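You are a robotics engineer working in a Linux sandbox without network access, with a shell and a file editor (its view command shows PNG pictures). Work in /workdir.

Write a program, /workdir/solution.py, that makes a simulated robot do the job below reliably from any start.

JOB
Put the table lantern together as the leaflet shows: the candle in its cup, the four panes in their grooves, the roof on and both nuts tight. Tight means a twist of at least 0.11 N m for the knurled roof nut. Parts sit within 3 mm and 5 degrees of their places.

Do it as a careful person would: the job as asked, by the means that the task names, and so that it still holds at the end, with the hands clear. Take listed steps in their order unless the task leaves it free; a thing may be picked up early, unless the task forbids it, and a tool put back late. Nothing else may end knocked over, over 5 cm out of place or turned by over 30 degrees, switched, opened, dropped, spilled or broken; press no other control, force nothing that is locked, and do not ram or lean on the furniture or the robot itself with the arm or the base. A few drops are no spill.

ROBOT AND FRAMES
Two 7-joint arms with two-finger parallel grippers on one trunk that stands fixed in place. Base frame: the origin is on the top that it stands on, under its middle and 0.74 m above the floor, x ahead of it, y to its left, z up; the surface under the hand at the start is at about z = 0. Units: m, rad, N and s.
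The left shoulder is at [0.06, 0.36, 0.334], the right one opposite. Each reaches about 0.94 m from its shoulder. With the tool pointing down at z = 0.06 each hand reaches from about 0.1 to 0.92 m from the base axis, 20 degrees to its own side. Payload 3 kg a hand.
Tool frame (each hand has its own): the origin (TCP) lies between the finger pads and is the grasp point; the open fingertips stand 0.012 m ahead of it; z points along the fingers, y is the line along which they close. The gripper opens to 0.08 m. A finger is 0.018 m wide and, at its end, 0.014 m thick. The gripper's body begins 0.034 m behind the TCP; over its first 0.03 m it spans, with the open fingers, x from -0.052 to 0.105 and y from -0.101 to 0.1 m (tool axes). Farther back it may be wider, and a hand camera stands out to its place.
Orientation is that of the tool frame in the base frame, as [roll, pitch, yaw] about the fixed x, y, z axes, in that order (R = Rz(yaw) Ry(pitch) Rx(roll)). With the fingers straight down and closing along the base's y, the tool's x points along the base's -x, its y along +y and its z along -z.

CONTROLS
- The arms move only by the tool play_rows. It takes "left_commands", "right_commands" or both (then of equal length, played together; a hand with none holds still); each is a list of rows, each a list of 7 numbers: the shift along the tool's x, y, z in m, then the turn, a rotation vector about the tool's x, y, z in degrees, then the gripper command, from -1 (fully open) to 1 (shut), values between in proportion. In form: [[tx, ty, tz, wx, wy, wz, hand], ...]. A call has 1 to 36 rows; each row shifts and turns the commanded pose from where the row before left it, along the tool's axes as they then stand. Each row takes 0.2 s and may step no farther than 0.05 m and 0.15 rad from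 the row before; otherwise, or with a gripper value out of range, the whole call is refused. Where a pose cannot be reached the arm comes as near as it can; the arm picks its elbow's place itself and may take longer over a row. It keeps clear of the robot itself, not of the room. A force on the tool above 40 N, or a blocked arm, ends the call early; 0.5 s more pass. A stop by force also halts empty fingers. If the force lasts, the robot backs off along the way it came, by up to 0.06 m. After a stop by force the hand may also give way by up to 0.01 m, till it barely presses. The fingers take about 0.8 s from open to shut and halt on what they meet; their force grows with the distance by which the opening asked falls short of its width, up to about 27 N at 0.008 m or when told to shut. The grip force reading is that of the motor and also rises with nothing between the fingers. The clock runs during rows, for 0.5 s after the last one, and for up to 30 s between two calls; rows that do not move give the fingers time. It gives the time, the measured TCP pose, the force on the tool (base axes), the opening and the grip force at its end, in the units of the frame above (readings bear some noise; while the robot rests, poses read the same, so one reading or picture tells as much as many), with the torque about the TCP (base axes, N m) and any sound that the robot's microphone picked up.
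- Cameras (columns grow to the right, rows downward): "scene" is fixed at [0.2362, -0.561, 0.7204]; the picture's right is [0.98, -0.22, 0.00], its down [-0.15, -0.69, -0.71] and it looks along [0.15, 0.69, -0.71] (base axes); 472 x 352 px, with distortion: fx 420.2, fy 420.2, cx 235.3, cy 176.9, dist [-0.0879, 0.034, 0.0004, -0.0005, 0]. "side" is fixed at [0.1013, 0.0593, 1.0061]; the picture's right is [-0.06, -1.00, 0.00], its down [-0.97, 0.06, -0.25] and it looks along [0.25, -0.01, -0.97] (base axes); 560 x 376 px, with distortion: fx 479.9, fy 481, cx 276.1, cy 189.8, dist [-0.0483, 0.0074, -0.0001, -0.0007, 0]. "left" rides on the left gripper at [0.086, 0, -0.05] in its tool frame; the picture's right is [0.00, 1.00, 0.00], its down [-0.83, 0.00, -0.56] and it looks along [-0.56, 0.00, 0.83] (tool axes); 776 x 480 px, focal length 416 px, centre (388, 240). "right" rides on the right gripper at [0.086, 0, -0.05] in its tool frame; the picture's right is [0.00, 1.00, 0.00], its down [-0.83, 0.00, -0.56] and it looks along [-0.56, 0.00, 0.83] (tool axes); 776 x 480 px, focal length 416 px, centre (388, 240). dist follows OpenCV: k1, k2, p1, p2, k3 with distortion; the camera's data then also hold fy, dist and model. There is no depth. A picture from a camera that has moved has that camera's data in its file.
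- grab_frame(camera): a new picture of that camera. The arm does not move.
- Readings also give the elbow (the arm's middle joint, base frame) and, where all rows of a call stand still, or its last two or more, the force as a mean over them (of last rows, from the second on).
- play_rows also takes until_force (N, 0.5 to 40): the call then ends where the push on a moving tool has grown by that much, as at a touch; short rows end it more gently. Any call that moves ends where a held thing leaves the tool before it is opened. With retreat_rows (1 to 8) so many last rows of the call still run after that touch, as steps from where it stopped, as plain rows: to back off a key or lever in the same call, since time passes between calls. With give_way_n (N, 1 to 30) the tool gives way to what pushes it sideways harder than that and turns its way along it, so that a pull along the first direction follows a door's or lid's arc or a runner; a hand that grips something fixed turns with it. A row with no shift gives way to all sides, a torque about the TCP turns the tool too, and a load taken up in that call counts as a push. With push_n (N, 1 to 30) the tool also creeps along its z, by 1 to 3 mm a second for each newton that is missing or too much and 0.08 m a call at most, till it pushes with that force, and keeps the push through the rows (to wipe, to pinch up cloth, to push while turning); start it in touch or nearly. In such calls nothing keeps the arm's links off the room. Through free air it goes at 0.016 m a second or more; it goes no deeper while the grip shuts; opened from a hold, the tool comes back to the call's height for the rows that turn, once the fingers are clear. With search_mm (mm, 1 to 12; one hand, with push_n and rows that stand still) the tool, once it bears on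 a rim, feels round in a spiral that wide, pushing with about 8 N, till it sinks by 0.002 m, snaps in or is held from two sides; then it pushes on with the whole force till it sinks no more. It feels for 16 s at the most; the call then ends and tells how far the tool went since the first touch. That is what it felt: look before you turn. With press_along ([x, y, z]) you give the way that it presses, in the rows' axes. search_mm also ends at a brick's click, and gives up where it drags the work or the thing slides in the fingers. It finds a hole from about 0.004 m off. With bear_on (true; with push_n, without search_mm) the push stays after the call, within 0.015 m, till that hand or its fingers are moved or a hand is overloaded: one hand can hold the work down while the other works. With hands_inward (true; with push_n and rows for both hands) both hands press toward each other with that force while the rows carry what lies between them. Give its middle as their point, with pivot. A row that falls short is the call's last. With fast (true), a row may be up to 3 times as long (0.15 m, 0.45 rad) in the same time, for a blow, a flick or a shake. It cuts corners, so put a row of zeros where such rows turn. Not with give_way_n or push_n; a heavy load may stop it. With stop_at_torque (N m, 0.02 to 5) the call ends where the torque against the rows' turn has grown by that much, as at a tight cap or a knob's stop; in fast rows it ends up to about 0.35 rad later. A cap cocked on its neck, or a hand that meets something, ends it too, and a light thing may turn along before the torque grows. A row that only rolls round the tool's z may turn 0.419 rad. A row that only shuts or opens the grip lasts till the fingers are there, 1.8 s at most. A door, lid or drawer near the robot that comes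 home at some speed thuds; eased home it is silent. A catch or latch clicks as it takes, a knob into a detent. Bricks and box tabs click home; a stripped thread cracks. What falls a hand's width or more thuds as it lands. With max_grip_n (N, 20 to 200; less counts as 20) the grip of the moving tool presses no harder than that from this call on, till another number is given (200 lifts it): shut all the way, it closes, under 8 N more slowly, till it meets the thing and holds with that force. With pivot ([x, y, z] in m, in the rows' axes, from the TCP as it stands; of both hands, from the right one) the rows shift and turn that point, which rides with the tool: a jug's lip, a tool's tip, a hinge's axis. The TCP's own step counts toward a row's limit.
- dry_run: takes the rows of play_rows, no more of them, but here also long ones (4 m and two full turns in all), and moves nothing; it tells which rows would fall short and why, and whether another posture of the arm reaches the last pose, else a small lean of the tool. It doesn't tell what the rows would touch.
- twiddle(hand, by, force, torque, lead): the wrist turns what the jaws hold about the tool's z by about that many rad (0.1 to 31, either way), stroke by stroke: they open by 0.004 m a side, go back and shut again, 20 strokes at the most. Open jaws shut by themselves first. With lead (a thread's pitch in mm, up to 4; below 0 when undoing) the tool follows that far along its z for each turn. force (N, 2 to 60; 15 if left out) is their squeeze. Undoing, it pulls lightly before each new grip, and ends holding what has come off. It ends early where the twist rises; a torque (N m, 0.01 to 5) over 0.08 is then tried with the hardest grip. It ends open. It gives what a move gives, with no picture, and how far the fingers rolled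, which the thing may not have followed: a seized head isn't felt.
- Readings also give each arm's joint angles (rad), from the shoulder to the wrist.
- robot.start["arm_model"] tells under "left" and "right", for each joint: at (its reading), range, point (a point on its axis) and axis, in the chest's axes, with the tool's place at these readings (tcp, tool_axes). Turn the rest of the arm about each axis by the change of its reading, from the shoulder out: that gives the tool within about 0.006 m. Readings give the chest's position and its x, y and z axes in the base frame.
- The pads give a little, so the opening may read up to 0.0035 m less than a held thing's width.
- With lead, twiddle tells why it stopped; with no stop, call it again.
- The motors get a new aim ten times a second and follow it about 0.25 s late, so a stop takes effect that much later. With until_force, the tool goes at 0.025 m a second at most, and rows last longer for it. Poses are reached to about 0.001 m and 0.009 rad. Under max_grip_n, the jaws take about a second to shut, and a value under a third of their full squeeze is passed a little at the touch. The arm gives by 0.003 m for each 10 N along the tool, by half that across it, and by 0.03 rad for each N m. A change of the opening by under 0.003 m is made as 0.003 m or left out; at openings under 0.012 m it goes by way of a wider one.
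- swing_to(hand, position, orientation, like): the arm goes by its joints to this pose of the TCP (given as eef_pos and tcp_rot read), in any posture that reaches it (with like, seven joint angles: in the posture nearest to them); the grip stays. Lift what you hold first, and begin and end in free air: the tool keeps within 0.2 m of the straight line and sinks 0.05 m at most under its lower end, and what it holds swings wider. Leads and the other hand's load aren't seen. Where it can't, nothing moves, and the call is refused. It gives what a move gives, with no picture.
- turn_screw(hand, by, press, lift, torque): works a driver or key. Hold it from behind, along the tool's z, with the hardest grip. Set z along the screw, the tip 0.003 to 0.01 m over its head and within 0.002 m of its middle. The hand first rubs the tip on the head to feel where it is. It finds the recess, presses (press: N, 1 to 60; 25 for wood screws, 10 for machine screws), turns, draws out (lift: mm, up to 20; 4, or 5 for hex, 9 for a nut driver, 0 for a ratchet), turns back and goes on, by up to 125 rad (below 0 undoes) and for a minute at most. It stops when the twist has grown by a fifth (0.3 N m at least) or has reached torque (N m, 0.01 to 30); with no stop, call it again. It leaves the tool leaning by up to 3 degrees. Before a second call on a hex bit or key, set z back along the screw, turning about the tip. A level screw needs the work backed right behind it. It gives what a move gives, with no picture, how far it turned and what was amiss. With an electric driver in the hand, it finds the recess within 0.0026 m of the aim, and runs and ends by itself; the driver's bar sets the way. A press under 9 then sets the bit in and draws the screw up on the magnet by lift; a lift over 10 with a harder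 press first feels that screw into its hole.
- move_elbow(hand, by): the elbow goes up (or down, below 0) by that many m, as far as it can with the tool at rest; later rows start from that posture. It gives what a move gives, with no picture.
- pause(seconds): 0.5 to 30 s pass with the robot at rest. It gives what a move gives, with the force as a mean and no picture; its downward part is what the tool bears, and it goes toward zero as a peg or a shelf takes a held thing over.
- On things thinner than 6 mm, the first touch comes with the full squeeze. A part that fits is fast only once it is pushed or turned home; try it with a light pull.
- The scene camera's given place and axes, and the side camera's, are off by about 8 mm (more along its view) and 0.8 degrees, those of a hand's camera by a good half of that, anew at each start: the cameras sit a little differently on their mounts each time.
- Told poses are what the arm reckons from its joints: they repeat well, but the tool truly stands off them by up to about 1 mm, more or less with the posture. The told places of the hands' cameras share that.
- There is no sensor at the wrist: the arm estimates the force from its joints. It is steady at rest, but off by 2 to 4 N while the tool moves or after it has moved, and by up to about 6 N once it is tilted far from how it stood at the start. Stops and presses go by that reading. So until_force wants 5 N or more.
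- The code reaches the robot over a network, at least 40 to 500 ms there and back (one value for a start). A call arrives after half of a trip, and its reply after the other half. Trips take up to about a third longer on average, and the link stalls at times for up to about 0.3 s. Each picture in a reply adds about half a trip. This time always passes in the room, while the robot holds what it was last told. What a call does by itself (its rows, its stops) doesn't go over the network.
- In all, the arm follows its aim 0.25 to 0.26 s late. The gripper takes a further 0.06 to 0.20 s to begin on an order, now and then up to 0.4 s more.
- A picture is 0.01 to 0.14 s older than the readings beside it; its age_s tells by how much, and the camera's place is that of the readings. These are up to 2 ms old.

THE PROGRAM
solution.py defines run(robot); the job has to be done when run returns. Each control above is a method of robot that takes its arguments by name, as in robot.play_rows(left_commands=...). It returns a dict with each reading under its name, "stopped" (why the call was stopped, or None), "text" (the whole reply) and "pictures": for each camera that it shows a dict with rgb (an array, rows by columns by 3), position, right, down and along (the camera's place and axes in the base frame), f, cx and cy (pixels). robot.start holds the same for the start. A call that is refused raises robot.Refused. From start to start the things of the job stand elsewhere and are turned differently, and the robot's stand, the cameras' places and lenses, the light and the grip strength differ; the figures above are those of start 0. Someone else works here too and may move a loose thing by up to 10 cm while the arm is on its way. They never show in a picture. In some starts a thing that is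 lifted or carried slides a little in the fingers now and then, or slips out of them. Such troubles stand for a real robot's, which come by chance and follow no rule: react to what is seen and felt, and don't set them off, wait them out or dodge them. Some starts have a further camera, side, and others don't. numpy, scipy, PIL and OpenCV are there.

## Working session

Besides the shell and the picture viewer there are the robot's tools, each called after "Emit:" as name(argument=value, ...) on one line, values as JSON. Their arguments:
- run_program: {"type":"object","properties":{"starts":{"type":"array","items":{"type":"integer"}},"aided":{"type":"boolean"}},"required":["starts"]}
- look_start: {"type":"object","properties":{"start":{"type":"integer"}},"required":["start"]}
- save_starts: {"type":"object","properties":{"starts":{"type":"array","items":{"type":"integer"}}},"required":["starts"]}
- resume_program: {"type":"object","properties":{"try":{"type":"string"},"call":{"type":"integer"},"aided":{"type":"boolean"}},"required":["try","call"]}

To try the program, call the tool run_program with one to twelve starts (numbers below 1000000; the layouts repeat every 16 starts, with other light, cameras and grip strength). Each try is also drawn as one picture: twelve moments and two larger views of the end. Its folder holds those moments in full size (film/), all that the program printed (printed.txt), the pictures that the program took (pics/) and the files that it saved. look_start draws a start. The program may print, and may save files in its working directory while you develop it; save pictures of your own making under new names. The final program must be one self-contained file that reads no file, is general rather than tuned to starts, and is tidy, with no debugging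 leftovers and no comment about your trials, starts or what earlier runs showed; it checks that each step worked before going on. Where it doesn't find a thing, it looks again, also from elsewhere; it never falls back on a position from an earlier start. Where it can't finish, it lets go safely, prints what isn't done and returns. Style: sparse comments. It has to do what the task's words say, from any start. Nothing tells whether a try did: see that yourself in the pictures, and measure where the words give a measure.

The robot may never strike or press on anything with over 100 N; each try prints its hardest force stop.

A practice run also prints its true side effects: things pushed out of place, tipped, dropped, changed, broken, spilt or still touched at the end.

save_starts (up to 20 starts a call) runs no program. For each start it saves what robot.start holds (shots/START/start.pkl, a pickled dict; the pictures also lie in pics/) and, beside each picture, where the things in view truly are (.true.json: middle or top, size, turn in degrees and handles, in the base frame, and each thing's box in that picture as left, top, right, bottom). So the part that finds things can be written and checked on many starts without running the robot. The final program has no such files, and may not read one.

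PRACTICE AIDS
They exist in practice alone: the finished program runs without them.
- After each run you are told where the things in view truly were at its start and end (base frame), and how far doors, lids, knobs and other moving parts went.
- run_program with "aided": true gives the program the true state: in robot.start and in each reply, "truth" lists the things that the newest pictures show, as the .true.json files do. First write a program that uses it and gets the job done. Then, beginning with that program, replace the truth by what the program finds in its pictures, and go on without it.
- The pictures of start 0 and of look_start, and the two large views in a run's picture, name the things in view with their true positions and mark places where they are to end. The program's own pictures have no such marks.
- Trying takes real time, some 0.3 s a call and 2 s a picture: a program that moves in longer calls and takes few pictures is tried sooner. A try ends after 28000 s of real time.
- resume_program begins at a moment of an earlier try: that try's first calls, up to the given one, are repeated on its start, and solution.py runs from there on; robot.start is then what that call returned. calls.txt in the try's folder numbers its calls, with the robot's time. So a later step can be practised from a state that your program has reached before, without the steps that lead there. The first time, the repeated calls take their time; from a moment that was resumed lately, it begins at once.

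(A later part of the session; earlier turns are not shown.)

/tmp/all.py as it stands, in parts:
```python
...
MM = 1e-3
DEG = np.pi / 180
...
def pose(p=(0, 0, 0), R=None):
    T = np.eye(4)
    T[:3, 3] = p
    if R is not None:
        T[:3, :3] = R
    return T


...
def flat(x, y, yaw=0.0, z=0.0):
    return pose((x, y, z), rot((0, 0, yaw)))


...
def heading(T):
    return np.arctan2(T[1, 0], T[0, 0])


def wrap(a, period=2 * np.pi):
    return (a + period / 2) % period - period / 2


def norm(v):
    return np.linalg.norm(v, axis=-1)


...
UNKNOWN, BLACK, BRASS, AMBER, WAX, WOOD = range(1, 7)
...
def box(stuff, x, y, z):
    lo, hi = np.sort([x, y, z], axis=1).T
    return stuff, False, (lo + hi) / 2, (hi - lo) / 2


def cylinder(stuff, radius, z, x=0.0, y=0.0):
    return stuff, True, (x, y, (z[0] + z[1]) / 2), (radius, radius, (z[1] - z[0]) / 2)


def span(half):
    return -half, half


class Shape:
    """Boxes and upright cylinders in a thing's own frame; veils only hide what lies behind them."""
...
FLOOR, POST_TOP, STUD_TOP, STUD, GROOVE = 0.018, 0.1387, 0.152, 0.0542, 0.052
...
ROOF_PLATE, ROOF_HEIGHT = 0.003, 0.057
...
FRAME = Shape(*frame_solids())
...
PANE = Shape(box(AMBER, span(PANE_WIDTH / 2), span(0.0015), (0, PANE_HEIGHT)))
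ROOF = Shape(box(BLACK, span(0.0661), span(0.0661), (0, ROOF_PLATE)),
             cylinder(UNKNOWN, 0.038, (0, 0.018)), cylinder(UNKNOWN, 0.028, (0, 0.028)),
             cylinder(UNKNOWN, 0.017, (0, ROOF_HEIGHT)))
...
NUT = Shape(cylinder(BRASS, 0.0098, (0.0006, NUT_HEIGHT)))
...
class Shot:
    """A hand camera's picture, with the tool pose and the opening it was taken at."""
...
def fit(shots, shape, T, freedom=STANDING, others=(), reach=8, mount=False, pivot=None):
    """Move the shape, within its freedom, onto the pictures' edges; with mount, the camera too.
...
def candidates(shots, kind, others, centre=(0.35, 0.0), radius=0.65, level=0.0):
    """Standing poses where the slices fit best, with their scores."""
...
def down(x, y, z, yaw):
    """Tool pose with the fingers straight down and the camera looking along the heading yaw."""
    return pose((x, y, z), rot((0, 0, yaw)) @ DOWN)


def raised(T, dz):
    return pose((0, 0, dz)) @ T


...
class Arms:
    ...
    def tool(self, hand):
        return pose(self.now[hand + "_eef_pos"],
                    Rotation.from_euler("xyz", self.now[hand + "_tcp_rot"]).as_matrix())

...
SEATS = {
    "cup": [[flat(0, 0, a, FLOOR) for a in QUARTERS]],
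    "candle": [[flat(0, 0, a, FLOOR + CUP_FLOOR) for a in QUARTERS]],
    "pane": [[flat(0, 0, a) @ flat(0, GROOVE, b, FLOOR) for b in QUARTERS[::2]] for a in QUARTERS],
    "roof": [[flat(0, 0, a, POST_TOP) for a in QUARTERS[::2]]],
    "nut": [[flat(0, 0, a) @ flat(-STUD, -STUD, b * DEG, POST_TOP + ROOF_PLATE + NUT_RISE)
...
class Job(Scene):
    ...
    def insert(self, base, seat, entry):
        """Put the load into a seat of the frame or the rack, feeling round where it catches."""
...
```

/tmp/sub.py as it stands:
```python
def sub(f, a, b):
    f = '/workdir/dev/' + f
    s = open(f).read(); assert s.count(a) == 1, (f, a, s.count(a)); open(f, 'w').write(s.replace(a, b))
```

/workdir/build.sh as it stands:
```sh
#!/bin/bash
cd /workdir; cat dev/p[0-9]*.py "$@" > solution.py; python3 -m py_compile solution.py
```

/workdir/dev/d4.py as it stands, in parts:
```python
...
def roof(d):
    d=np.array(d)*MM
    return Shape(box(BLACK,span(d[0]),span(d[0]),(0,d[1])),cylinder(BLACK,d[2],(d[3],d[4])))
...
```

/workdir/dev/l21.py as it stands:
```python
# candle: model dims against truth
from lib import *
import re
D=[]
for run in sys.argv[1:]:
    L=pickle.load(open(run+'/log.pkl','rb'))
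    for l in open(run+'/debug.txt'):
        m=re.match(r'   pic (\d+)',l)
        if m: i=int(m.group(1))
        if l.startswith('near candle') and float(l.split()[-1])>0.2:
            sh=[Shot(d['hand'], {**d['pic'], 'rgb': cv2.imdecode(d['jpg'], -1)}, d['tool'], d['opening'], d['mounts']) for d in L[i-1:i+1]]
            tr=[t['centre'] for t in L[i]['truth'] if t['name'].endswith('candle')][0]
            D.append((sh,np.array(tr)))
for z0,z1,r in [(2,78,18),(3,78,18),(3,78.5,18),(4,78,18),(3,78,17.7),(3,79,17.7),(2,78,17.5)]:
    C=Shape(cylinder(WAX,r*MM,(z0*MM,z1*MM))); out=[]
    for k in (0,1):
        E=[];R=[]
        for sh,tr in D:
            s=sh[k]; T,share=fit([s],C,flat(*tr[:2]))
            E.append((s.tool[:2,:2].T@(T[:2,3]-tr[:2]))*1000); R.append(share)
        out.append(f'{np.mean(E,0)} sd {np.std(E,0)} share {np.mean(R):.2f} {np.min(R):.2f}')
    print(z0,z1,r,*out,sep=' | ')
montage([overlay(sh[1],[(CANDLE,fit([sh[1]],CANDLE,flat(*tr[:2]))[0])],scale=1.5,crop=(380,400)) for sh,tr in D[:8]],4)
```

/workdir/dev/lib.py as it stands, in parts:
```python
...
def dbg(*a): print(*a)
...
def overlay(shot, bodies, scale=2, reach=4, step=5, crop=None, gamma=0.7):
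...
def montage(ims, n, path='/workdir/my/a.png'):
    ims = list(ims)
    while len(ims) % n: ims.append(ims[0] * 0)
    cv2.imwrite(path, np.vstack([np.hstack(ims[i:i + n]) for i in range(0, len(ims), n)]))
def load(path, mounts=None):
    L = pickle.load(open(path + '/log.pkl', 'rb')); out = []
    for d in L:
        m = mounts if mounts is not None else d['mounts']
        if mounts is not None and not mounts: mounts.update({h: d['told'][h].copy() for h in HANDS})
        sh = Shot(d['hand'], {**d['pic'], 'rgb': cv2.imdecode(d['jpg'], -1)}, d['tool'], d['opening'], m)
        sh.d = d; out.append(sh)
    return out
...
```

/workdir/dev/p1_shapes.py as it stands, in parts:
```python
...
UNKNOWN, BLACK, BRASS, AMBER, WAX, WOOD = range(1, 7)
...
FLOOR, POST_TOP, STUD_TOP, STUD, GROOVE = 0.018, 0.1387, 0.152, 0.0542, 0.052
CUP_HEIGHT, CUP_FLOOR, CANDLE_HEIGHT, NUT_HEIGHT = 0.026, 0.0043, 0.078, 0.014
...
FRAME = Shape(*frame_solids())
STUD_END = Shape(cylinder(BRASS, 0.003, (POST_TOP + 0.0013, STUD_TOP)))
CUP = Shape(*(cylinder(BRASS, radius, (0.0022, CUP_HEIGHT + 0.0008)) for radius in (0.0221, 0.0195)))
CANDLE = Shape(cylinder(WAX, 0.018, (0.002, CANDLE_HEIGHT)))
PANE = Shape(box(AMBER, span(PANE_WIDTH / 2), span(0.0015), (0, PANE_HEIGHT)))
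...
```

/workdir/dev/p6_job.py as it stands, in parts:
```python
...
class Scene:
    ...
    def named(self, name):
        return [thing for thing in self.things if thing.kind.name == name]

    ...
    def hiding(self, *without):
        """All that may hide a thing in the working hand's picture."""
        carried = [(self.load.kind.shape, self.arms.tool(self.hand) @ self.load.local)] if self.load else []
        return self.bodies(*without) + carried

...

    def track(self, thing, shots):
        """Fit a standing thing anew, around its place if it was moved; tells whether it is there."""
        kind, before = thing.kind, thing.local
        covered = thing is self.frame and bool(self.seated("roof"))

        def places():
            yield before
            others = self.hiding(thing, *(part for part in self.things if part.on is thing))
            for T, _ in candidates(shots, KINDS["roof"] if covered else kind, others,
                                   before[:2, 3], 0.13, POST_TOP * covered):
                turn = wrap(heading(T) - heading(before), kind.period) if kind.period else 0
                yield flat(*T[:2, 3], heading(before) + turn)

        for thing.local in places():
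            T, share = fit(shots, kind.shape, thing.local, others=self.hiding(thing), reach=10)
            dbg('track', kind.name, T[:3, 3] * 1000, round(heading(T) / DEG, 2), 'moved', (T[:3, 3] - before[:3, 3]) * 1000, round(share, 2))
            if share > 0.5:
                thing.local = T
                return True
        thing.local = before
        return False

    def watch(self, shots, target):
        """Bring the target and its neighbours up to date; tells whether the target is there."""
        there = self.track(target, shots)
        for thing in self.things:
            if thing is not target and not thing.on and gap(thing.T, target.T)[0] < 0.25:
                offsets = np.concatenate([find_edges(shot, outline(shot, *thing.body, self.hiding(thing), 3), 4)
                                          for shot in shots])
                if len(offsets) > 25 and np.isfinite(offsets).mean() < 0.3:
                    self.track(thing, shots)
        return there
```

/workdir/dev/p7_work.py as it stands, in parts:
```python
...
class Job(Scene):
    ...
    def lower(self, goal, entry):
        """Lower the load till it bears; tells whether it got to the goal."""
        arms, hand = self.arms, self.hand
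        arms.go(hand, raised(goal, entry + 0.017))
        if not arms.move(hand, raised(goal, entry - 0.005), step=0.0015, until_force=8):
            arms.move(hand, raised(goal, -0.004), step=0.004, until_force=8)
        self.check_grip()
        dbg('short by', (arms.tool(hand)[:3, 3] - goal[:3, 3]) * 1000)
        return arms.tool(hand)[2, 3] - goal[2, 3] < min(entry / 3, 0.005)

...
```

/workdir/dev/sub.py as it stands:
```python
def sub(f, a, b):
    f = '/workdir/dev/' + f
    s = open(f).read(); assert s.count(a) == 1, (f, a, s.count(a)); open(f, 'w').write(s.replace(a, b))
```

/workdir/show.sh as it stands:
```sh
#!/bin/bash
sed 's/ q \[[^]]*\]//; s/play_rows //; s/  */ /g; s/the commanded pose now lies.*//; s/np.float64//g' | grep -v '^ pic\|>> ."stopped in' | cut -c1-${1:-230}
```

View /workdir/my/a.png

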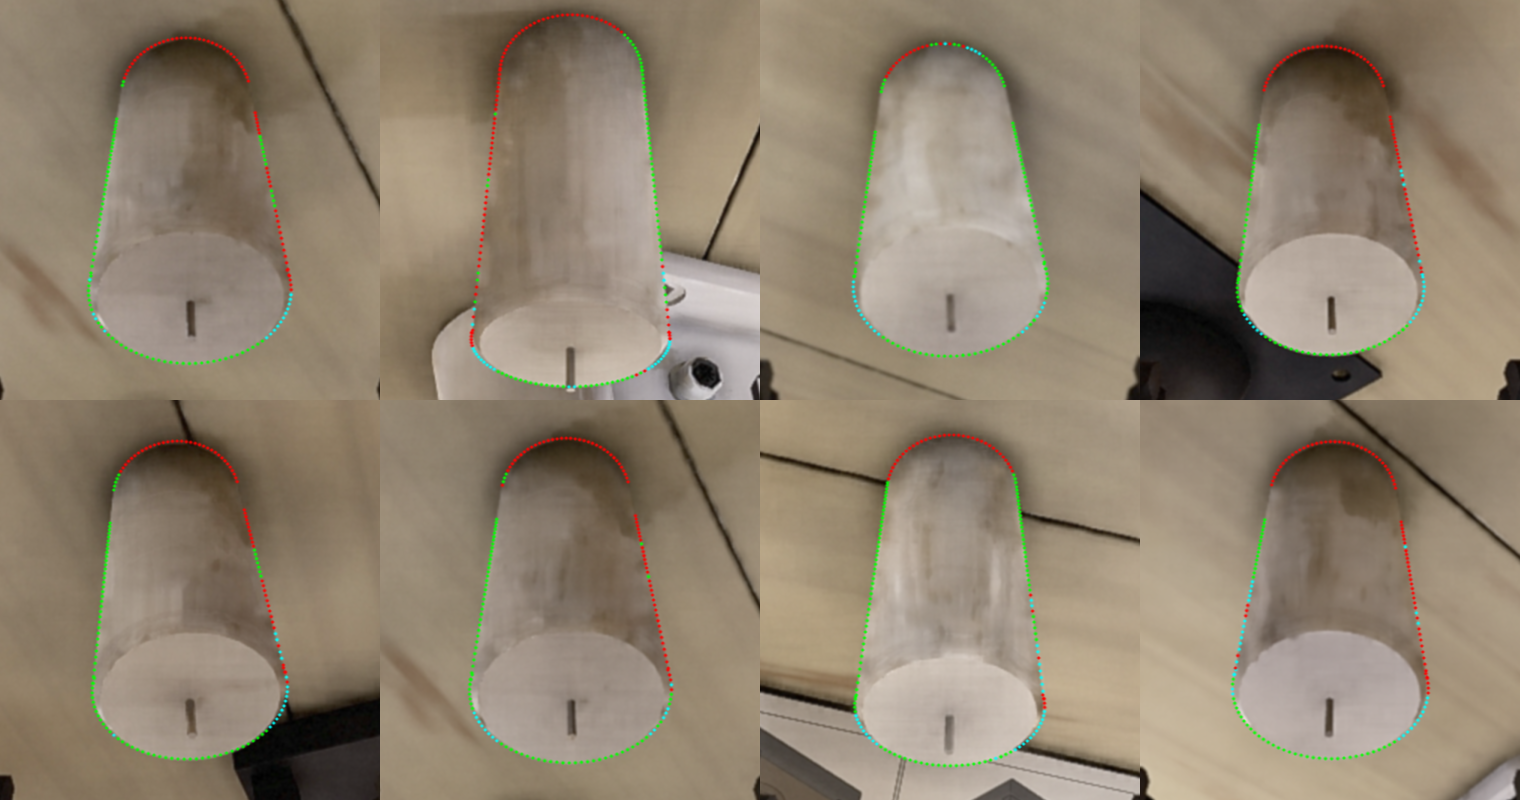

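```bash
cd /workdir && sed -i 's/^for z0,z1,r in .*/for z0,z1,r in [(16.6,76.5,17.9),(16.5,76,17.9),(17,76.5,17.9),(16.5,76.5,17.8),(16.8,76.8,17.8)]:/; s/C=Shape(cylinder(WAX,r\*MM,(z0\*MM,z1\*MM)))/C=Shape(cylinder(WAX,r*MM,(0.0033,z1*MM)),cylinder(WAX,z0*MM,(0.07,0.078)))/' dev/l21.py && python3 dev/l21.py runs/030_start{2,23,24,28} runs/028_start{2,27} runs/025_start[134] runs/024_start5
cat > dev/l22.py <<'E'
# covered frame: tracking alternatives against truth
from lib import *
import re
HOUSE=Shape(*FRAME.solids, box(BLACK, span(0.0661), span(0.0661), (POST_TOP, POST_TOP+ROOF_PLATE)), veils=[box(UNKNOWN,span(0.0535),span(0.0535),(FLOOR,POST_TOP)),cylinder(UNKNOWN,0.038,(POST_TOP,POST_TOP+0.02)),cylinder(UNKNOWN,0.02,(POST_TOP,POST_TOP+0.058))])
E=[]
for run in sys.argv[1:]:
    L=pickle.load(open(run+'/log.pkl','rb')); name=None
    for l in open(run+'/debug.txt'):
        m=re.match(r'   pic (\d+)',l)
        if m: i=int(m.group(1))
        if l.startswith('plan'): name=l.split()[1]
        if l.startswith('track frame') and name=='nut':
            d=L[i]; sh=Shot(d['hand'], {**d['pic'], 'rgb': cv2.imdecode(d['jpg'], -1)}, d['tool'], d['opening'], d['mounts'])
            tr=[t['centre'] for t in d['truth'] if t['name'].endswith('frame')]
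            if not tr: continue
            tr=np.array(tr[0][:2]); old=np.array(l[l.index('[')+1:l.index(']')].split(),float)[:2]*MM; yaw=float(l[l.index(']')+1:].split()[0])*DEG
            T=flat(*tr,yaw); load=[(NUT,sh.tool@inv(down(0,0,0.0155,0)))] if sh.opening<0.021 else []
            A,sa=fit([sh],ROOF,raised(T,POST_TOP),others=[(FRAME,T)]+load+[(PANE,T@s[0]) for s in SEATS['pane']],reach=10)
            B,sb=fit([sh],HOUSE,T,others=load,reach=10)
            e=[sh.tool[:2,:2].T@(p-tr)*1000 for p in (old,A[:2,3],B[:2,3])]; E.append(e)
            print(run[5:],i,*[x.round(1) for x in e],round(sa,2),round(sb,2),np.round([wrap(heading(X)-yaw)/DEG for X in (A,B)],1))
print(np.mean(E,0).ravel(),np.std(E,0).ravel())
E
python3 dev/l22.py runs/030_start{2,23,24,28} runs/025_start[34] runs/024_start5
```

```text
16.6 | 76.5 | 17.9 | [ 0.04 -0.4 ] sd [0.76 0.44] share 0.83 0.70 | [-0.92 -0.08] sd [0.4  0.62] share 0.52 0.43
16.5 | 76 | 17.9 | [-0.08 -0.42] sd [0.76 0.44] share 0.84 0.72 | [-1.05 -0.1 ] sd [0.41 0.66] share 0.49 0.40
17 | 76.5 | 17.9 | [-0.13 -0.42] sd [0.76 0.43] share 0.87 0.78 | [-0.46 -0.08] sd [0.5  0.62] share 0.57 0.43
16.5 | 76.5 | 17.8 | [-0.04 -0.43] sd [0.76 0.46] share 0.86 0.75 | [-0.98 -0.09] sd [0.39 0.67] share 0.50 0.44
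16.8 | 76.8 | 17.8 | [ 0.03 -0.43] sd [0.75 0.46] share 0.86 0.75 | [-0.68 -0.08] sd [0.41 0.63] share 0.53 0.43
030_start2 71 [-0.3  0.3] [ 0.6 -0.6] [-0.5 -0.1] 1.0 0.92 [-0.2 -0.3]
030_start2 74 [-2.4 -1. ] [-0.  -1.5] [-0.  -1.4] 0.86 0.74 [0.  0.2]
030_start2 80 [-2.   0.7] [-0.1  1.4] [-0.9  0.5] 0.98 0.79 [-0.2 -0.1]
030_start2 83 [-1.8  0.8] [-0.1  1.4] [-0.1  1.3] 0.92 0.71 [-0.  -0.3]
030_start23 74 [-0.6 -0. ] [-0.3 -0.1] [-0.4 -0. ] 0.97 0.94 [0.1 0. ]
030_start23 77 [-1.2  0.8] [-0.6 -0.1] [-0.6 -0.1] 0.83 0.79 [1. 1.]
030_start23 83 [-1.5  0.4] [-0.2  0.4] [-0.4  0.5] 0.83 0.85 [0.3 0.1]
030_start23 86 [-1.5  0.7] [-0.1  0.7] [-0.4  0.9] 0.87 0.93 [ 0.2 -0.1]
030_start23 89 [-1.3  1.6] [0.5 1.1] [0.1 1.3] 0.86 0.71 [0.7 0.6]
030_start24 64 [-0.2  0.3] [0.1 0.7] [-0.2  0.6] 1.0 0.98 [0.7 0.4]
030_start24 67 [-0.8  1. ] [0.  1.1] [0.1 0.9] 0.95 0.87 [0.6 0.4]
030_start24 73 [-1.  -0.2] [-0.4  0.1] [-0.7  0.2] 0.98 0.96 [0.5 0.3]
030_start24 76 [-2.3 -0.1] [-0.3 -0.2] [-0.7 -0.6] 0.92 0.73 [ 0. -0.]
030_start28 67 [-0.8 -0.2] [-0.4 -0.8] [-0.8 -0.6] 0.88 0.83 [ 0.  -0.1]
030_start28 70 [-2.1 -0.9] [-0.6 -1. ] [-0.5 -0.9] 0.92 0.77 [0.1 0.2]
030_start28 78 [-1.6  0.9] [-0.5  1.2] [-0.6  0.7] 0.99 0.82 [-0.1 -0. ]
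030_start28 81 [-1.3  1.7] [-0.1  1.3] [-0.1  1.3] 0.9 0.69 [0.9 0.8]
025_start3 69 [-1.   0.7] [-0.9  0.7] [-1.   0.6] 0.98 0.98 [-0.8 -0.4]
025_start3 75 [-0.5 -0.3] [-0.1 -0.3] [-0.5 -0.5] 0.96 0.92 [-0.9 -0.3]
025_start4 69 [-1.3  0.7] [-0.4  1.4] [-0.4  1. ] 0.97 0.95 [0.2 0.1]
025_start4 75 [-2.5 -1.1] [-1.2 -2.1] [-1.4 -1.5] 0.95 0.76 [0.1 0. ]
024_start5 57 [-1. -0.] [0.2 0.6] [-1.2  0.2] 1.0 0.94 [-0.  0.]
024_start5 60 [-1.4 -1. ] [-0.3  0.7] [-0.2  0.5] 0.84 0.8 [-0.8 -0.9]
024_start5 71 [-1.1  0.9] [-0.2  0.8] [-1.  1.] 1.0 0.96 [-0.2 -0.1]
024_start5 74 [-2.4  0. ] [ 0.1 -0.3] [ 0.1 -0.2] 0.88 0.65 [0.5 0.6]
024_start5 77 [-7.1 -1. ] [-0.2 -0.7] [-0.3 -0.6] 0.99 0.71 [-4.6 -4.5]
024_start5 77 [-2.4 -0. ] [-0.2 -0.7] [-0.5 -0.4] 1.0 0.73 [0.6 0.5]
024_start5 79 [-2.7 -0.1] [-0.7 -0.6] [-0.7 -0.5] 0.97 0.73 [0.3 0.5]
024_start5 82 [-6.7 -1.3] [ 0.4 -0.7] [ 0.2 -0.6] 0.98 0.7 [-5.1 -5. ]
024_start5 82 [-1.8  0.4] [ 0.4 -0.7] [ 0.2 -0.5] 0.99 0.73 [0.3 0.3]
024_start5 84 [-2.5 -0.6] [-0.2 -0.7] [-0.1 -0.6] 0.97 0.69 [0.3 0.4]
024_start5 87 [-7.  -0.9] [-0.5 -0.4] [-0.6 -0.3] 0.97 0.7 [-4.4 -4.4]
024_start5 87 [-2.5  0.8] [-0.5 -0.4] [-0.8 -0.1] 0.98 0.72 [0.1 0. ]
[-2.02  0.13 -0.2   0.05 -0.46  0.05] [1.71 0.78 0.37 0.9  0.4  0.74]
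```

```bash
cd /workdir && python3 - <<'E'
import sys,re; sys.path.insert(0,'/tmp')
from sub import sub
sub('p1_shapes.py', "CANDLE = Shape(cylinder(WAX, 0.018, (0.002, CANDLE_HEIGHT)))", "CANDLE = Shape(cylinder(WAX, 0.0179, (0.003, CANDLE_HEIGHT - 0.0014)), cylinder(WAX, 0.0172, (0.07, CANDLE_HEIGHT)))")
s=open('/workdir/dev/p6_job.py').read()
a=s[s.index('    def track'):s.index('    def watch')]
sub('p6_job.py', a, '''    def track(self, thing, shots):
        """Fit a standing thing anew, around its place if it was moved; tells whether it is there.

        A covered frame is followed by its roof.
        """
        top = next((roof for roof in self.named("roof") if roof.on is thing), thing)
        kind, level, before = top.kind, top.T[2, 3], thing.local

        def places():
            yield before
            others = self.hiding(thing, *(part for part in self.things if part.on is thing))
            for T, _ in candidates(shots, kind, others, before[:2, 3], 0.13, level):
                turn = wrap(heading(T) - heading(before), kind.period) if kind.period else 0
                yield flat(*T[:2, 3], heading(before) + turn)

        for thing.local in places():
            T, share = fit(shots, kind.shape, raised(thing.local, level), others=self.hiding(top), reach=10)
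            dbg('track', thing.kind.name, T[:3, 3] * 1000, round(heading(T) / DEG, 2), 'moved', (T[:3, 3] - before[:3, 3]) * 1000, round(share, 2))
            if share > 0.5:
                thing.local = raised(T, -level)
                return True
        thing.local = before
        return False

''')
E
cat > dev/l23.py <<'E'
# stud fit against truth
from lib import *
import re
D=[]
for run in sys.argv[1:]:
    L=pickle.load(open(run+'/log.pkl','rb')); name=None
    for l in open(run+'/debug.txt'):
        m=re.match(r'   pic (\d+)',l)
        if m: i=int(m.group(1))
        if l.startswith('plan'): name=l.split()[1]
        if l.startswith('near frame') and name=='nut':
            d=L[i]; sh=Shot(d['hand'], {**d['pic'], 'rgb': cv2.imdecode(d['jpg'], -1)}, d['tool'], d['opening'], d['mounts'])
            c=[t['centre'] for e in L[i:] for t in e['truth'] if t['name'].endswith('nut') and 0.147<t['centre'][2]<0.155 and norm(t['centre'][:2]-sh.tool[:2,3])<0.02]
            n=[t['centre'] for t in d['truth'] if t['name'].endswith('nut') and norm(t['centre']-sh.tool[:3,3])<0.02]
            if c and n: D.append((sh,np.array(c[-1][:2]),[(NUT,pose(np.array(n[0])-(0,0,0.007)))]))
for name,C in [('old',STUD_END)]+[((r,a,b),Shape(cylinder(BRASS,r*MM,(POST_TOP+a*MM,STUD_TOP+b*MM)))) for r,a,b in [(3,1.3,-0.8),(3,2,-0.8),(3,2.5,-0.8),(2.9,2,-0.5),(3,2,0)]]:
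    E=[];R=[]
    for sh,tr,o in D:
        T,share=fit([sh],C,flat(*tr),(0.002,0.002,0,0,0,0),o,reach=12); E.append(sh.tool[:2,:2].T@(T[:2,3]-tr)*1000); R.append(share)
    print(name,np.mean(E,0),np.std(E,0),np.mean(R).round(2),np.min(R).round(2))
ims=[]
for sh,tr,o in D[:12]:
    T=fit([sh],STUD_END,flat(*tr),(0.002,0.002,0,0,0,0),o,reach=12)[0]; ims.append(overlay(sh,[(STUD_END,T)],scale=3,crop=(200,240)))
montage(ims,6)
E
python3 dev/l23.py runs/030_start{2,23,24,28} runs/025_start[34] runs/024_start5
```

```text
old [-0.19 -0.11] [0.38 0.33] 0.7 0.0
(3, 1.3, -0.8) [-0.46 -0.09] [0.55 0.35] 0.79 0.0
(3, 2, -0.8) [ 0.02 -0.11] [0.5  0.35] 0.77 0.0
(3, 2.5, -0.8) [ 0.25 -0.11] [0.49 0.35] 0.74 0.0
(2.9, 2, -0.5) [ 0.11 -0.1 ] [0.52 0.35] 0.76 0.0
(3, 2, 0) [ 0.13 -0.11] [0.51 0.33] 0.77 0.0
```

View /workdir/my/a.png

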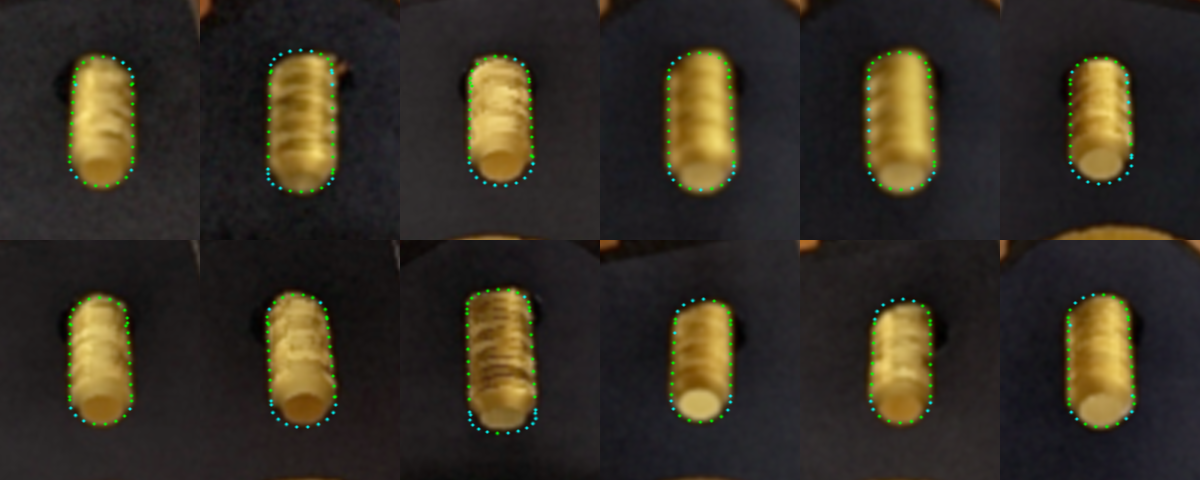

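```bash
cd /workdir && python3 - <<'E'
s=open('dev/l23.py').read()
a=s[s.index("for name,C in"):s.index("    E=[];R=[]")]
s=s.replace(a,"""for name,C in [('old',STUD_END)]+[((r,a,b),Shape(cylinder(BRASS,0.003,(POST_TOP,STUD_TOP-a*MM)),cylinder(BRASS,r*MM,(POST_TOP,STUD_TOP)),cylinder(UNKNOWN,0.004,(POST_TOP,POST_TOP+b*MM)))) for r,a,b in [(2.2,1.2,3),(2.4,1.2,3),(2.6,1.2,3),(2.4,0.8,3)]]:
""").replace("fit([sh],C,flat(*tr),","fit([sh],C,flat(*tr+sh.tool[:2,0]*0.001),")
open('dev/l23.py','w').write(s)
E
python3 dev/l23.py runs/030_start{2,23,24,28} runs/025_start[34]
```

```text
old [-0.04 -0.13] [0.45 0.35] 0.79 0.66
(2.2, 1.2, 3) [-0.56 -0.15] [0.51 0.32] 0.98 0.89
(2.4, 1.2, 3) [-0.25 -0.16] [0.5  0.31] 0.96 0.83
(2.6, 1.2, 3) [ 0.04 -0.16] [0.48 0.31] 0.94 0.83
(2.4, 0.8, 3) [-0.24 -0.14] [0.6  0.33] 0.93 0.85
```

```bash
cd /workdir && python3 dev/sum.py runs/02[3-8]* 2>/dev/null | grep '^nut' | grep -o 'sh([^)]*)\( v\)\?' | tr '\n' ' '; echo; grep -n -B7 -A4 'short by' runs/030_start24/debug.txt | tail -26 | cut -d- -f2- | ./show.sh 210;  grep -B7 -A1 'short by' runs/030_start23/debug.txt | tail -20 | ./show.sh 210
```

```text
-
 [240 435.4] right p [ 394.3 -147.5 184.3] r [ 0.03 0.27 110.1 ] F [-5. -1.5 0.6] M [0.32, -0.48, 0.26] open 0.0185 33.2 
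near frame [ 0.16 -0.06 -0. ] 0.57
regard nut [0. 0. 0.] [-0. 0. 0.]
 [242 436.8] right p [ 394.4 -147.4 183.5] r [ 0.11 0.38 110.1 ] F [-4.1 -0.3 1. ] M [0.09, -0.4, 0.07] open 0.0185 32.4 
 [243 440.6] right {'until_force': 8} p [ 394.8 -146.5 162.6] r [ 0.03 0.27 110.1 ] F [-2.7 -1.7 1.1] M [0.3, -0.45, -0.12] open 0.0185 32.9 stopped in row 15 (right hand): the force on the tool changed by as m
364:short by [0.15 0.46 0.9 ]
 [244 441.9] right p [ 394.7 -146.5 162.6] r [ 0.11 0.38 110.1 ] F [-2.8 -1.9 0.9] M [0.31, -0.45, -0.09] open 0.0315 0.1 
 [245 443.3] right p [ 394.1 -147.4 192.6] r [ 0.03 0.27 110.1 ] F [-4.5 -1.1 -0.8] M [0.17, -0.66, -0.26] open 0.0315 0.1 
 [246 445.0] right p [ 393.9 -147.4 320.4] r [ 0.03 0.27 110.1 ] F [-2.9 -0.9 0.8] M [0.15, -0.31, 0.1] open 0.0315 0.0 
-
 [398 684.8] right p [278.4 -49.2 184.4] r [-0.22 -0.1 -9.77] F [-3.4 -1.9 1.2] M [0.11, -0.41, 0.22] open 0.0186 33.0 
near frame [-0.63 -0.04 -0. ] 0.94
regard nut [0. 0. 0.] [ 0. -0. 0.]
 [400 686.1] right p [278.2 -49.3 183.5] r [-0.22 -0.1 -9.77] F [-2.7 -1.7 0.8] M [0.2, -0.25, 0.18] open 0.0186 32.9 
 [401 689.9] right {'until_force': 8} p [277.8 -49.2 162.9] r [-0.22 -0.1 -9.77] F [-2.5 -0.9 2.6] M [0.23, -0.46, 0.28] open 0.0185 33.0 stopped in row 15 (right hand): the force on the tool changed by as much
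568:short by [0.13 0.2 1.4 ]
 [402 691.1] right p [277.8 -49.2 162.8] r [-0.22 -0.1 -9.77] F [-2.5 -1. 2.4] M [0.22, -0.47, 0.23] open 0.0315 0.0 
 [403 692.6] right p [277.4 -49.8 192.6] r [-0.22 -0.1 -9.77] F [-2.1 -1.3 -1.6] M [0.2, -0.37, -0.08] open 0.0315 0.0 
 [404 694.3] right p [277.3 -49.8 319.9] r [-0.22 -0.1 -9.77] F [-2.5 0.6 0.8] M [0.1, -0.29, -0.11] open 0.0315 0.2 
--
 [478 770.5] left p [ 348.6 -114.5 186.5] r [ 12.08 -4.59 140.35] F [-0.1 1.4 0.2] M [-0.04, 0.03, 0.25] open 0.0182 41.3 
near frame [ 1.49 -0.3 0. ] 0.84
regard nut [-0. 0. -0.] [-0. 0. -0.]
 [480 771.8] left p [ 349.6 -114.1 185.9] r [ 12.22 -4.64 140.34] F [-0.3 1.1 0.1] M [0.09, -0.02, 0.15] open 0.0182 40.9 
 [481 775.8] left {'until_force': 8} p [ 349.6 -114.7 166.6] r [ 12.22 -4.64 140.34] F [-0.9 0.1 0.7] M [0.33, -0.05, 0.25] open 0.0182 41.3 stopped in row 15 (left hand): the force on the tool changed by as mu
short by [-0.34 -0.18 3.2 ]
--
 [487 783.1] left p [ 348. -114.3 185.6] r [ 12.19 -4.29 140.37] F [ 0. -0.1 -1.3] M [0.18, -0.03, 0.18] open 0.0182 40.3 
near frame [ 1.59 -0.03 0. ] 0.92
regard nut [-0. 0. 0.] [ 0. -0. -0.]
 [489 784.4] left p [ 349.9 -114.3 185.9] r [ 12.19 -4.29 140.37] F [ 0.1 0.2 -1.3] M [0.09, 0.11, 0.08] open 0.0182 41.2 
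 [490 788.5] left {'until_force': 8} p [ 349.5 -114.6 163.5] r [ 12.19 -4.29 140.37] F [ 0.1 0.3 -1.4] M [0.16, 0.2, 0.16] open 0.0182 41.1 stopped in row 15 (left hand): the force on the tool changed by as muc
short by [-0.27 -0.06 0.1 ]
 [491 789.8] left p [ 350.4 -114.6 163.4] r [ 12.19 -4.29 140.37] F [ 0.4 0.3 -1.6] M [0.03, 0.08, 0.22] open 0.0312 0.0 
```

```bash
cd /workdir && python3 - <<'E'
import sys,re; sys.path.insert(0,'/tmp')
from sub import sub
sub('p1_shapes.py', "STUD_END = Shape(cylinder(BRASS, 0.003, (POST_TOP + 0.0013, STUD_TOP)))", """STUD_END = Shape(cylinder(BRASS, 0.003, (POST_TOP, STUD_TOP - 0.0012)), cylinder(BRASS, 0.0025, (POST_TOP, STUD_TOP)),
                 cylinder(UNKNOWN, 0.004, (POST_TOP, POST_TOP + ROOF_PLATE)))""")
sub('p7_work.py', "< min(entry / 3, 0.005)", "< np.clip(entry / 3, 0.0023, 0.005)")
E
./build.sh dev/debug.py dev/t9.py
```

```text
(no output)
```

Emit:
run_program(starts=[27,29,16,21,22,25,30,31,20,17], aided=true)

```text
start 27: the program ran to its end; ended at 950 s after 539 calls; force stops 0; side effects: none; picture: runs/031_start27/film.png
truly, at the start (base frame, m): candle cup middle [0.454, -0.128, 0.013], turned -65.0 degrees; lantern candle middle [0.382, 0.01, 0.039], turned -87.0 degrees; amber pane middle [0.359, -0.377, 0.065], turned -34.0 degrees; amber pane middle [0.381, -0.343, 0.065], turned -34.0 degrees; amber pane middle [0.404, -0.31, 0.065], turned -34.0 degrees; amber pane middle [0.428, -0.274, 0.065], turned -34.0 degrees; lantern roof middle [0.211, 0.228, 0.029], turned -168.0 degrees; knurled roof nut middle [-0.006, 0.078, 0.007], turned -55.0 degrees; knurled roof nut middle [0.162, 0.055, 0.007], turned -36.0 degrees; leaflet middle [0.589, 0.055, 0.133], turned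 -55.0 degrees; pane rack middle [0.393, -0.325, 0.013], turned -34.0 degrees; lantern frame middle [0.298, -0.105, 0.076], turned -50.0 degrees
truly, at the end (base frame, m): candle cup middle [0.298, -0.105, 0.031], turned 40.0 degrees; lantern candle middle [0.298, -0.105, 0.061], turned 78.0 degrees; amber pane middle [0.332, -0.145, 0.078], turned 40.0 degrees; amber pane middle [0.259, -0.139, 0.078], turned -50.0 degrees; amber pane middle [0.264, -0.066, 0.078], turned -140.0 degrees; amber pane middle [0.338, -0.071, 0.078], turned -50.0 degrees; lantern roof middle [0.298, -0.105, 0.167], turned 130.0 degrees; knurled roof nut middle [0.222, -0.099, 0.148], turned 7.0 degrees; knurled roof nut middle [0.374, -0.111, 0.148], turned -88.0 degrees
the left arm stopped: fell short
The lantern is assembled.

start 29: the program ran to its end; ended at 895 s after 563 calls; force stops 0; side effects: none; picture: runs/031_start29/film.png
truly, at the start (base frame, m): candle cup middle [0.453, -0.126, 0.013], turned 147.0 degrees; lantern candle middle [0.216, 0.086, 0.039], turned -126.0 degrees; amber pane middle [0.164, -0.24, 0.065], turned -99.0 degrees; amber pane middle [0.204, -0.247, 0.065], turned -99.0 degrees; amber pane middle [0.243, -0.253, 0.065], turned -99.0 degrees; amber pane middle [0.286, -0.259, 0.065], turned -99.0 degrees; lantern roof middle [0.393, 0.204, 0.029], turned 111.0 degrees; knurled roof nut middle [0.247, 0.247, 0.007], turned 155.0 degrees; knurled roof nut middle [0.432, -0.031, 0.007], turned -164.0 degrees; leaflet middle [0.668, -0.119, 0.133], turned -81.0 degrees; reserved sign middle [0.712, -0.566, 0.025], turned -91.0 degrees
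truly, at the end (base frame, m): candle cup middle [0.333, -0.057, 0.031], turned 100.0 degrees; lantern candle middle [0.333, -0.058, 0.061], turned 67.0 degrees; amber pane middle [0.333, -0.006, 0.078], turned 179.0 degrees; amber pane middle [0.384, -0.058, 0.078], turned -91.0 degrees; amber pane middle [0.331, -0.11, 0.078], turned -1.0 degrees; amber pane middle [0.281, -0.055, 0.078], turned -91.0 degrees; lantern roof middle [0.332, -0.058, 0.167], turned 89.0 degrees; knurled roof nut middle [0.28, -0.002, 0.148], turned 141.0 degrees; knurled roof nut middle [0.385, -0.113, 0.148], turned 140.0 degrees
the nut isn't under the hand
the nut has been moved
The lantern is assembled.

start 16: the program ran to its end; ended at 1090 s after 540 calls; force stops 0; side effects: none; picture: runs/031_start16/film.png
truly, at the start (base frame, m): candle cup middle [0.334, 0.145, 0.013], turned -138.0 degrees; lantern candle middle [0.454, 0.104, 0.039], turned 139.0 degrees; amber pane middle [0.341, -0.192, 0.065], turned -88.0 degrees; amber pane middle [0.38, -0.19, 0.065], turned -88.0 degrees; amber pane middle [0.42, -0.188, 0.065], turned -88.0 degrees; amber pane middle [0.464, -0.186, 0.065], turned -88.0 degrees; lantern roof middle [0.329, 0.342, 0.029], turned -148.0 degrees; knurled roof nut middle [0.212, 0.108, 0.007], turned -120.0 degrees; knurled roof nut middle [0.351, 0.067, 0.007], turned 14.0 degrees; leaflet middle [0.631, 0.049, 0.133], turned -84.0 degrees; ashtray middle [0.687, 0.502, 0.018], turned -85.0 degrees; pane rack middle [0.402, -0.189, 0.013], turned -88.0 degrees; lantern frame middle [0.345, -0.032, 0.076], turned -85.0 degrees
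truly, at the end (base frame, m): candle cup middle [0.344, -0.033, 0.031], turned 91.0 degrees; lantern candle middle [0.344, -0.034, 0.061], turned 44.0 degrees; amber pane middle [0.349, -0.084, 0.078], turned 5.0 degrees; amber pane middle [0.34, 0.019, 0.078], turned 5.0 degrees; amber pane middle [0.396, -0.027, 0.078], turned -85.0 degrees; amber pane middle [0.293, -0.037, 0.078], turned -85.0 degrees; lantern roof middle [0.345, -0.032, 0.167], turned -85.0 degrees; knurled roof nut middle [0.286, 0.017, 0.148], turned -37.0 degrees; knurled roof nut middle [0.403, -0.081, 0.148], turned -133.0 degrees
The lantern is assembled.

start 21: the program ran to its end; ended at 1027 s after 611 calls; force stops 0; side effects: none; picture: runs/031_start21/film.png
truly, at the start (base frame, m): candle cup middle [0.138, 0.074, 0.013], turned 56.0 degrees; lantern candle middle [0.495, 0.037, 0.039], turned -14.0 degrees; amber pane middle [0.145, -0.146, 0.065], turned -101.0 degrees; amber pane middle [0.184, -0.154, 0.065], turned -101.0 degrees; amber pane middle [0.223, -0.161, 0.065], turned -101.0 degrees; amber pane middle [0.266, -0.169, 0.065], turned -101.0 degrees; lantern roof middle [0.464, 0.203, 0.029], turned 2.0 degrees; knurled roof nut middle [0.154, 0.133, 0.007], turned -108.0 degrees; knurled roof nut middle [0.247, 0.32, 0.007], turned 19.0 degrees; leaflet middle [0.697, 0.07, 0.133], turned -90.0 degrees; ashtray middle [0.724, 0.552, 0.018], turned -90.0 degrees; lantern frame middle [0.331, 0.055, 0.076], turned -90.0 degrees
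truly, at the end (base frame, m): candle cup middle [0.33, 0.055, 0.031], turned -7.0 degrees; lantern candle middle [0.33, 0.055, 0.061], turned 146.0 degrees; amber pane middle [0.331, 0.107, 0.078], turned 180.0 degrees; amber pane middle [0.33, 0.003, 0.078], turned 0.0 degrees; amber pane middle [0.383, 0.055, 0.078], turned -90.0 degrees; amber pane middle [0.278, 0.056, 0.078], turned -90.0 degrees; lantern roof middle [0.331, 0.055, 0.167], turned 90.0 degrees; knurled roof nut middle [0.384, 0.001, 0.148], turned -164.0 degrees; knurled roof nut middle [0.277, 0.109, 0.148], turned -147.0 degrees
the right arm stopped: stopped in row 4 (right hand): the held thing left the tool; the commanded pose is now the measured one
the nut isn't under the hand
the nut has been moved
The lantern is assembled.

start 22: the program ran to its end; ended at 929 s after 570 calls; force stops 0; side effects: none; picture: runs/031_start22/film.png
truly, at the start (base frame, m): candle cup middle [0.189, -0.193, 0.013], turned 85.0 degrees; lantern candle middle [0.23, 0.161, 0.039], turned 171.0 degrees; amber pane middle [0.416, -0.368, 0.065], turned -58.0 degrees; amber pane middle [0.45, -0.348, 0.065], turned -58.0 degrees; amber pane middle [0.484, -0.327, 0.065], turned -58.0 degrees; amber pane middle [0.521, -0.304, 0.065], turned -58.0 degrees; lantern roof middle [0.431, 0.028, 0.029], turned 117.0 degrees; knurled roof nut middle [0.289, 0.204, 0.007], turned -83.0 degrees; knurled roof nut middle [0.394, 0.232, 0.007], turned 175.0 degrees; leaflet middle [0.667, -0.075, 0.133], turned -80.0 degrees; pane rack middle [0.469, -0.336, 0.013], turned -58.0 degrees; lantern frame middle [0.337, -0.165, 0.076], turned -83.0 degrees
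truly, at the end (base frame, m): candle cup middle [0.337, -0.164, 0.031], turned -99.0 degrees; lantern candle middle [0.337, -0.165, 0.061], turned -162.0 degrees; amber pane middle [0.285, -0.17, 0.078], turned 96.0 degrees; amber pane middle [0.331, -0.113, 0.078], turned -174.0 degrees; amber pane middle [0.389, -0.159, 0.078], turned -84.0 degrees; amber pane middle [0.343, -0.216, 0.078], turned -174.0 degrees; lantern roof middle [0.336, -0.165, 0.167], turned 96.0 degrees; knurled roof nut middle [0.396, -0.212, 0.148], turned -45.0 degrees; knurled roof nut middle [0.277, -0.117, 0.148], turned -165.0 degrees
the right arm stopped: stopped in row 3 (right hand): the held thing left the tool; the commanded pose is now the measured one
the pane isn't under the hand
The lantern is assembled.

start 25: the program ran to its end; ended at 1113 s after 607 calls; force stops 1, the hardest at 40 N; side effects: none; picture: runs/031_start25/film.png
truly, at the start (base frame, m): candle cup middle [0.488, 0.061, 0.013], turned 53.0 degrees; lantern candle middle [0.216, -0.005, 0.039], turned 106.0 degrees; amber pane middle [0.217, -0.204, 0.065], turned -119.0 degrees; amber pane middle [0.252, -0.223, 0.065], turned -119.0 degrees; amber pane middle [0.287, -0.242, 0.065], turned -119.0 degrees; amber pane middle [0.325, -0.264, 0.065], turned -119.0 degrees; lantern roof middle [0.388, 0.283, 0.029], turned -1.0 degrees; knurled roof nut middle [0.193, 0.133, 0.007], turned -38.0 degrees; knurled roof nut middle [0.237, 0.336, 0.007], turned -27.0 degrees; leaflet middle [0.663, 0.133, 0.133], turned -78.0 degrees
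truly, at the end (base frame, m): candle cup middle [0.341, 0.011, 0.031], turned -144.0 degrees; lantern candle middle [0.341, 0.01, 0.061], turned -166.0 degrees; amber pane middle [0.335, 0.063, 0.078], turned -173.0 degrees; amber pane middle [0.347, -0.041, 0.078], turned 7.0 degrees; amber pane middle [0.392, 0.017, 0.078], turned -83.0 degrees; amber pane middle [0.289, 0.005, 0.078], turned -83.0 degrees; lantern roof middle [0.341, 0.011, 0.167], turned -83.0 degrees; knurled roof nut middle [0.401, -0.036, 0.148], turned -76.0 degrees; knurled roof nut middle [0.281, 0.058, 0.148], turned 99.0 degrees
The lantern is assembled.

start 30: the program ran to its end; ended at 1063 s after 620 calls; force stops 0; side effects: none; picture: runs/031_start30/film.png
truly, at the start (base frame, m): candle cup middle [0.468, -0.023, 0.013], turned 36.0 degrees; lantern candle middle [0.453, 0.101, 0.039], turned -173.0 degrees; amber pane middle [0.342, -0.242, 0.065], turned -81.0 degrees; amber pane middle [0.381, -0.236, 0.065], turned -81.0 degrees; amber pane middle [0.421, -0.23, 0.065], turned -81.0 degrees; amber pane middle [0.464, -0.224, 0.065], turned -81.0 degrees; lantern roof middle [0.339, 0.362, 0.029], turned 102.0 degrees; knurled roof nut middle [0.272, 0.131, 0.007], turned 9.0 degrees; knurled roof nut middle [0.262, 0.18, 0.007], turned -77.0 degrees; leaflet middle [0.656, 0.094, 0.133], turned -95.0 degrees; pane rack middle [0.403, -0.233, 0.013], turned -81.0 degrees; ashtray middle [0.695, 0.491, 0.018], turned -90.0 degrees; lantern frame middle [0.31, -0.012, 0.076], turned -90.0 degrees
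truly, at the end (base frame, m): candle cup middle [0.309, -0.012, 0.031], turned -14.0 degrees; lantern candle middle [0.309, -0.013, 0.061], turned 53.0 degrees; amber pane middle [0.31, -0.064, 0.078], turned 0.0 degrees; amber pane middle [0.309, 0.039, 0.078], turned 0.0 degrees; amber pane middle [0.361, -0.012, 0.078], turned -90.0 degrees; amber pane middle [0.258, -0.012, 0.078], turned -90.0 degrees; lantern roof middle [0.309, -0.011, 0.167], turned -90.0 degrees; knurled roof nut middle [0.364, -0.066, 0.148], turned -104.0 degrees; knurled roof nut middle [0.255, 0.042, 0.148], turned -150.0 degrees
the roof doesn't go into its seat
The lantern is assembled.

start 31: the program ran to its end; ended at 840 s after 540 calls; force stops 0; side effects: none; picture: runs/031_start31/film.png
truly, at the start (base frame, m): candle cup middle [0.352, 0.427, 0.013], turned -123.0 degrees; lantern candle middle [0.33, 0.109, 0.039], turned -82.0 degrees; amber pane middle [0.291, -0.266, 0.065], turned -76.0 degrees; amber pane middle [0.329, -0.257, 0.065], turned -76.0 degrees; amber pane middle [0.368, -0.247, 0.065], turned -76.0 degrees; amber pane middle [0.41, -0.236, 0.065], turned -76.0 degrees; lantern roof middle [0.115, 0.159, 0.029], turned 39.0 degrees; knurled roof nut middle [0.253, 0.331, 0.007], turned 150.0 degrees; knurled roof nut middle [0.33, 0.225, 0.007], turned 29.0 degrees; leaflet middle [0.618, -0.054, 0.133], turned -96.0 degrees; ashtray middle [0.64, 0.517, 0.018], turned -83.0 degrees; pane rack middle [0.35, -0.251, 0.013], turned -76.0 degrees; lantern frame middle [0.31, -0.024, 0.076], turned -83.0 degrees
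truly, at the end (base frame, m): candle cup middle [0.31, -0.025, 0.031], turned 33.0 degrees; lantern candle middle [0.31, -0.024, 0.061], turned -55.0 degrees; amber pane middle [0.304, 0.027, 0.078], turned -174.0 degrees; amber pane middle [0.361, -0.019, 0.078], turned -84.0 degrees; amber pane middle [0.315, -0.076, 0.078], turned 6.0 degrees; amber pane middle [0.258, -0.03, 0.078], turned -84.0 degrees; lantern roof middle [0.309, -0.025, 0.167], turned 96.0 degrees; knurled roof nut middle [0.25, 0.024, 0.148], turned -86.0 degrees; knurled roof nut middle [0.369, -0.072, 0.148], turned -16.0 degrees
The lantern is assembled.

start 20: the program ran to its end; ended at 942 s after 575 calls; force stops 0; side effects: none; picture: runs/031_start20/film.png
truly, at the start (base frame, m): candle cup middle [0.207, -0.309, 0.013], turned 100.0 degrees; lantern candle middle [0.181, -0.023, 0.039], turned 131.0 degrees; amber pane middle [0.358, -0.367, 0.065], turned -88.0 degrees; amber pane middle [0.398, -0.365, 0.065], turned -88.0 degrees; amber pane middle [0.438, -0.364, 0.065], turned -88.0 degrees; amber pane middle [0.481, -0.362, 0.065], turned -88.0 degrees; lantern roof middle [0.451, -0.025, 0.029], turned -59.0 degrees; knurled roof nut middle [0.261, -0.069, 0.007], turned 10.0 degrees; knurled roof nut middle [0.34, 0.092, 0.007], turned 79.0 degrees; pane rack middle [0.419, -0.365, 0.013], turned -88.0 degrees; leaflet middle [0.69, -0.189, 0.133], turned -98.0 degrees; lantern frame middle [0.325, -0.188, 0.076], turned -95.0 degrees
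truly, at the end (base frame, m): candle cup middle [0.326, -0.188, 0.031], turned -105.0 degrees; lantern candle middle [0.326, -0.188, 0.061], turned -119.0 degrees; amber pane middle [0.274, -0.184, 0.078], turned 85.0 degrees; amber pane middle [0.321, -0.24, 0.078], turned -5.0 degrees; amber pane middle [0.33, -0.136, 0.078], turned 175.0 degrees; amber pane middle [0.377, -0.192, 0.078], turned 85.0 degrees; lantern roof middle [0.325, -0.189, 0.167], turned -95.0 degrees; knurled roof nut middle [0.276, -0.129, 0.148], turned -25.0 degrees; knurled roof nut middle [0.374, -0.247, 0.148], turned 67.0 degrees
the left arm stopped: stopped in row 5 (left hand): the held thing left the tool; the commanded pose is now the measured one
the nut has slipped out
The lantern is assembled.

start 17: the program ran to its end; ended at 903 s after 568 calls; force stops 0; side effects: none; picture: runs/031_start17/film.png
truly, at the start (base frame, m): candle cup middle [0.298, 0.099, 0.013], turned 33.0 degrees; lantern candle middle [0.09, -0.139, 0.039], turned 46.0 degrees; amber pane middle [0.242, -0.338, 0.065], turned -104.0 degrees; amber pane middle [0.281, -0.348, 0.065], turned -104.0 degrees; amber pane middle [0.32, -0.358, 0.065], turned -104.0 degrees; amber pane middle [0.362, -0.369, 0.065], turned -104.0 degrees; lantern roof middle [0.118, 0.176, 0.029], turned 113.0 degrees; knurled roof nut middle [0.41, 0.243, 0.007], turned -173.0 degrees; knurled roof nut middle [0.226, -0.229, 0.007], turned -59.0 degrees; leaflet middle [0.648, -0.131, 0.133], turned -69.0 degrees; pane rack middle [0.302, -0.353, 0.013], turned -104.0 degrees; lantern frame middle [0.335, -0.163, 0.076], turned -86.0 degrees
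truly, at the end (base frame, m): candle cup middle [0.335, -0.163, 0.031], turned 177.0 degrees; lantern candle middle [0.335, -0.163, 0.061], turned -34.0 degrees; amber pane middle [0.387, -0.16, 0.078], turned -85.0 degrees; amber pane middle [0.339, -0.215, 0.078], turned 4.0 degrees; amber pane middle [0.283, -0.168, 0.078], turned -86.0 degrees; amber pane middle [0.331, -0.112, 0.078], turned -176.0 degrees; lantern roof middle [0.336, -0.163, 0.167], turned 95.0 degrees; knurled roof nut middle [0.393, -0.213, 0.148], turned 28.0 degrees; knurled roof nut middle [0.277, -0.113, 0.148], turned -98.0 degrees
the pane isn't under the hand
the left arm stopped: stopped in row 4 (left hand): the held thing left the tool; the commanded pose is now the measured one
The lantern is assembled.
```

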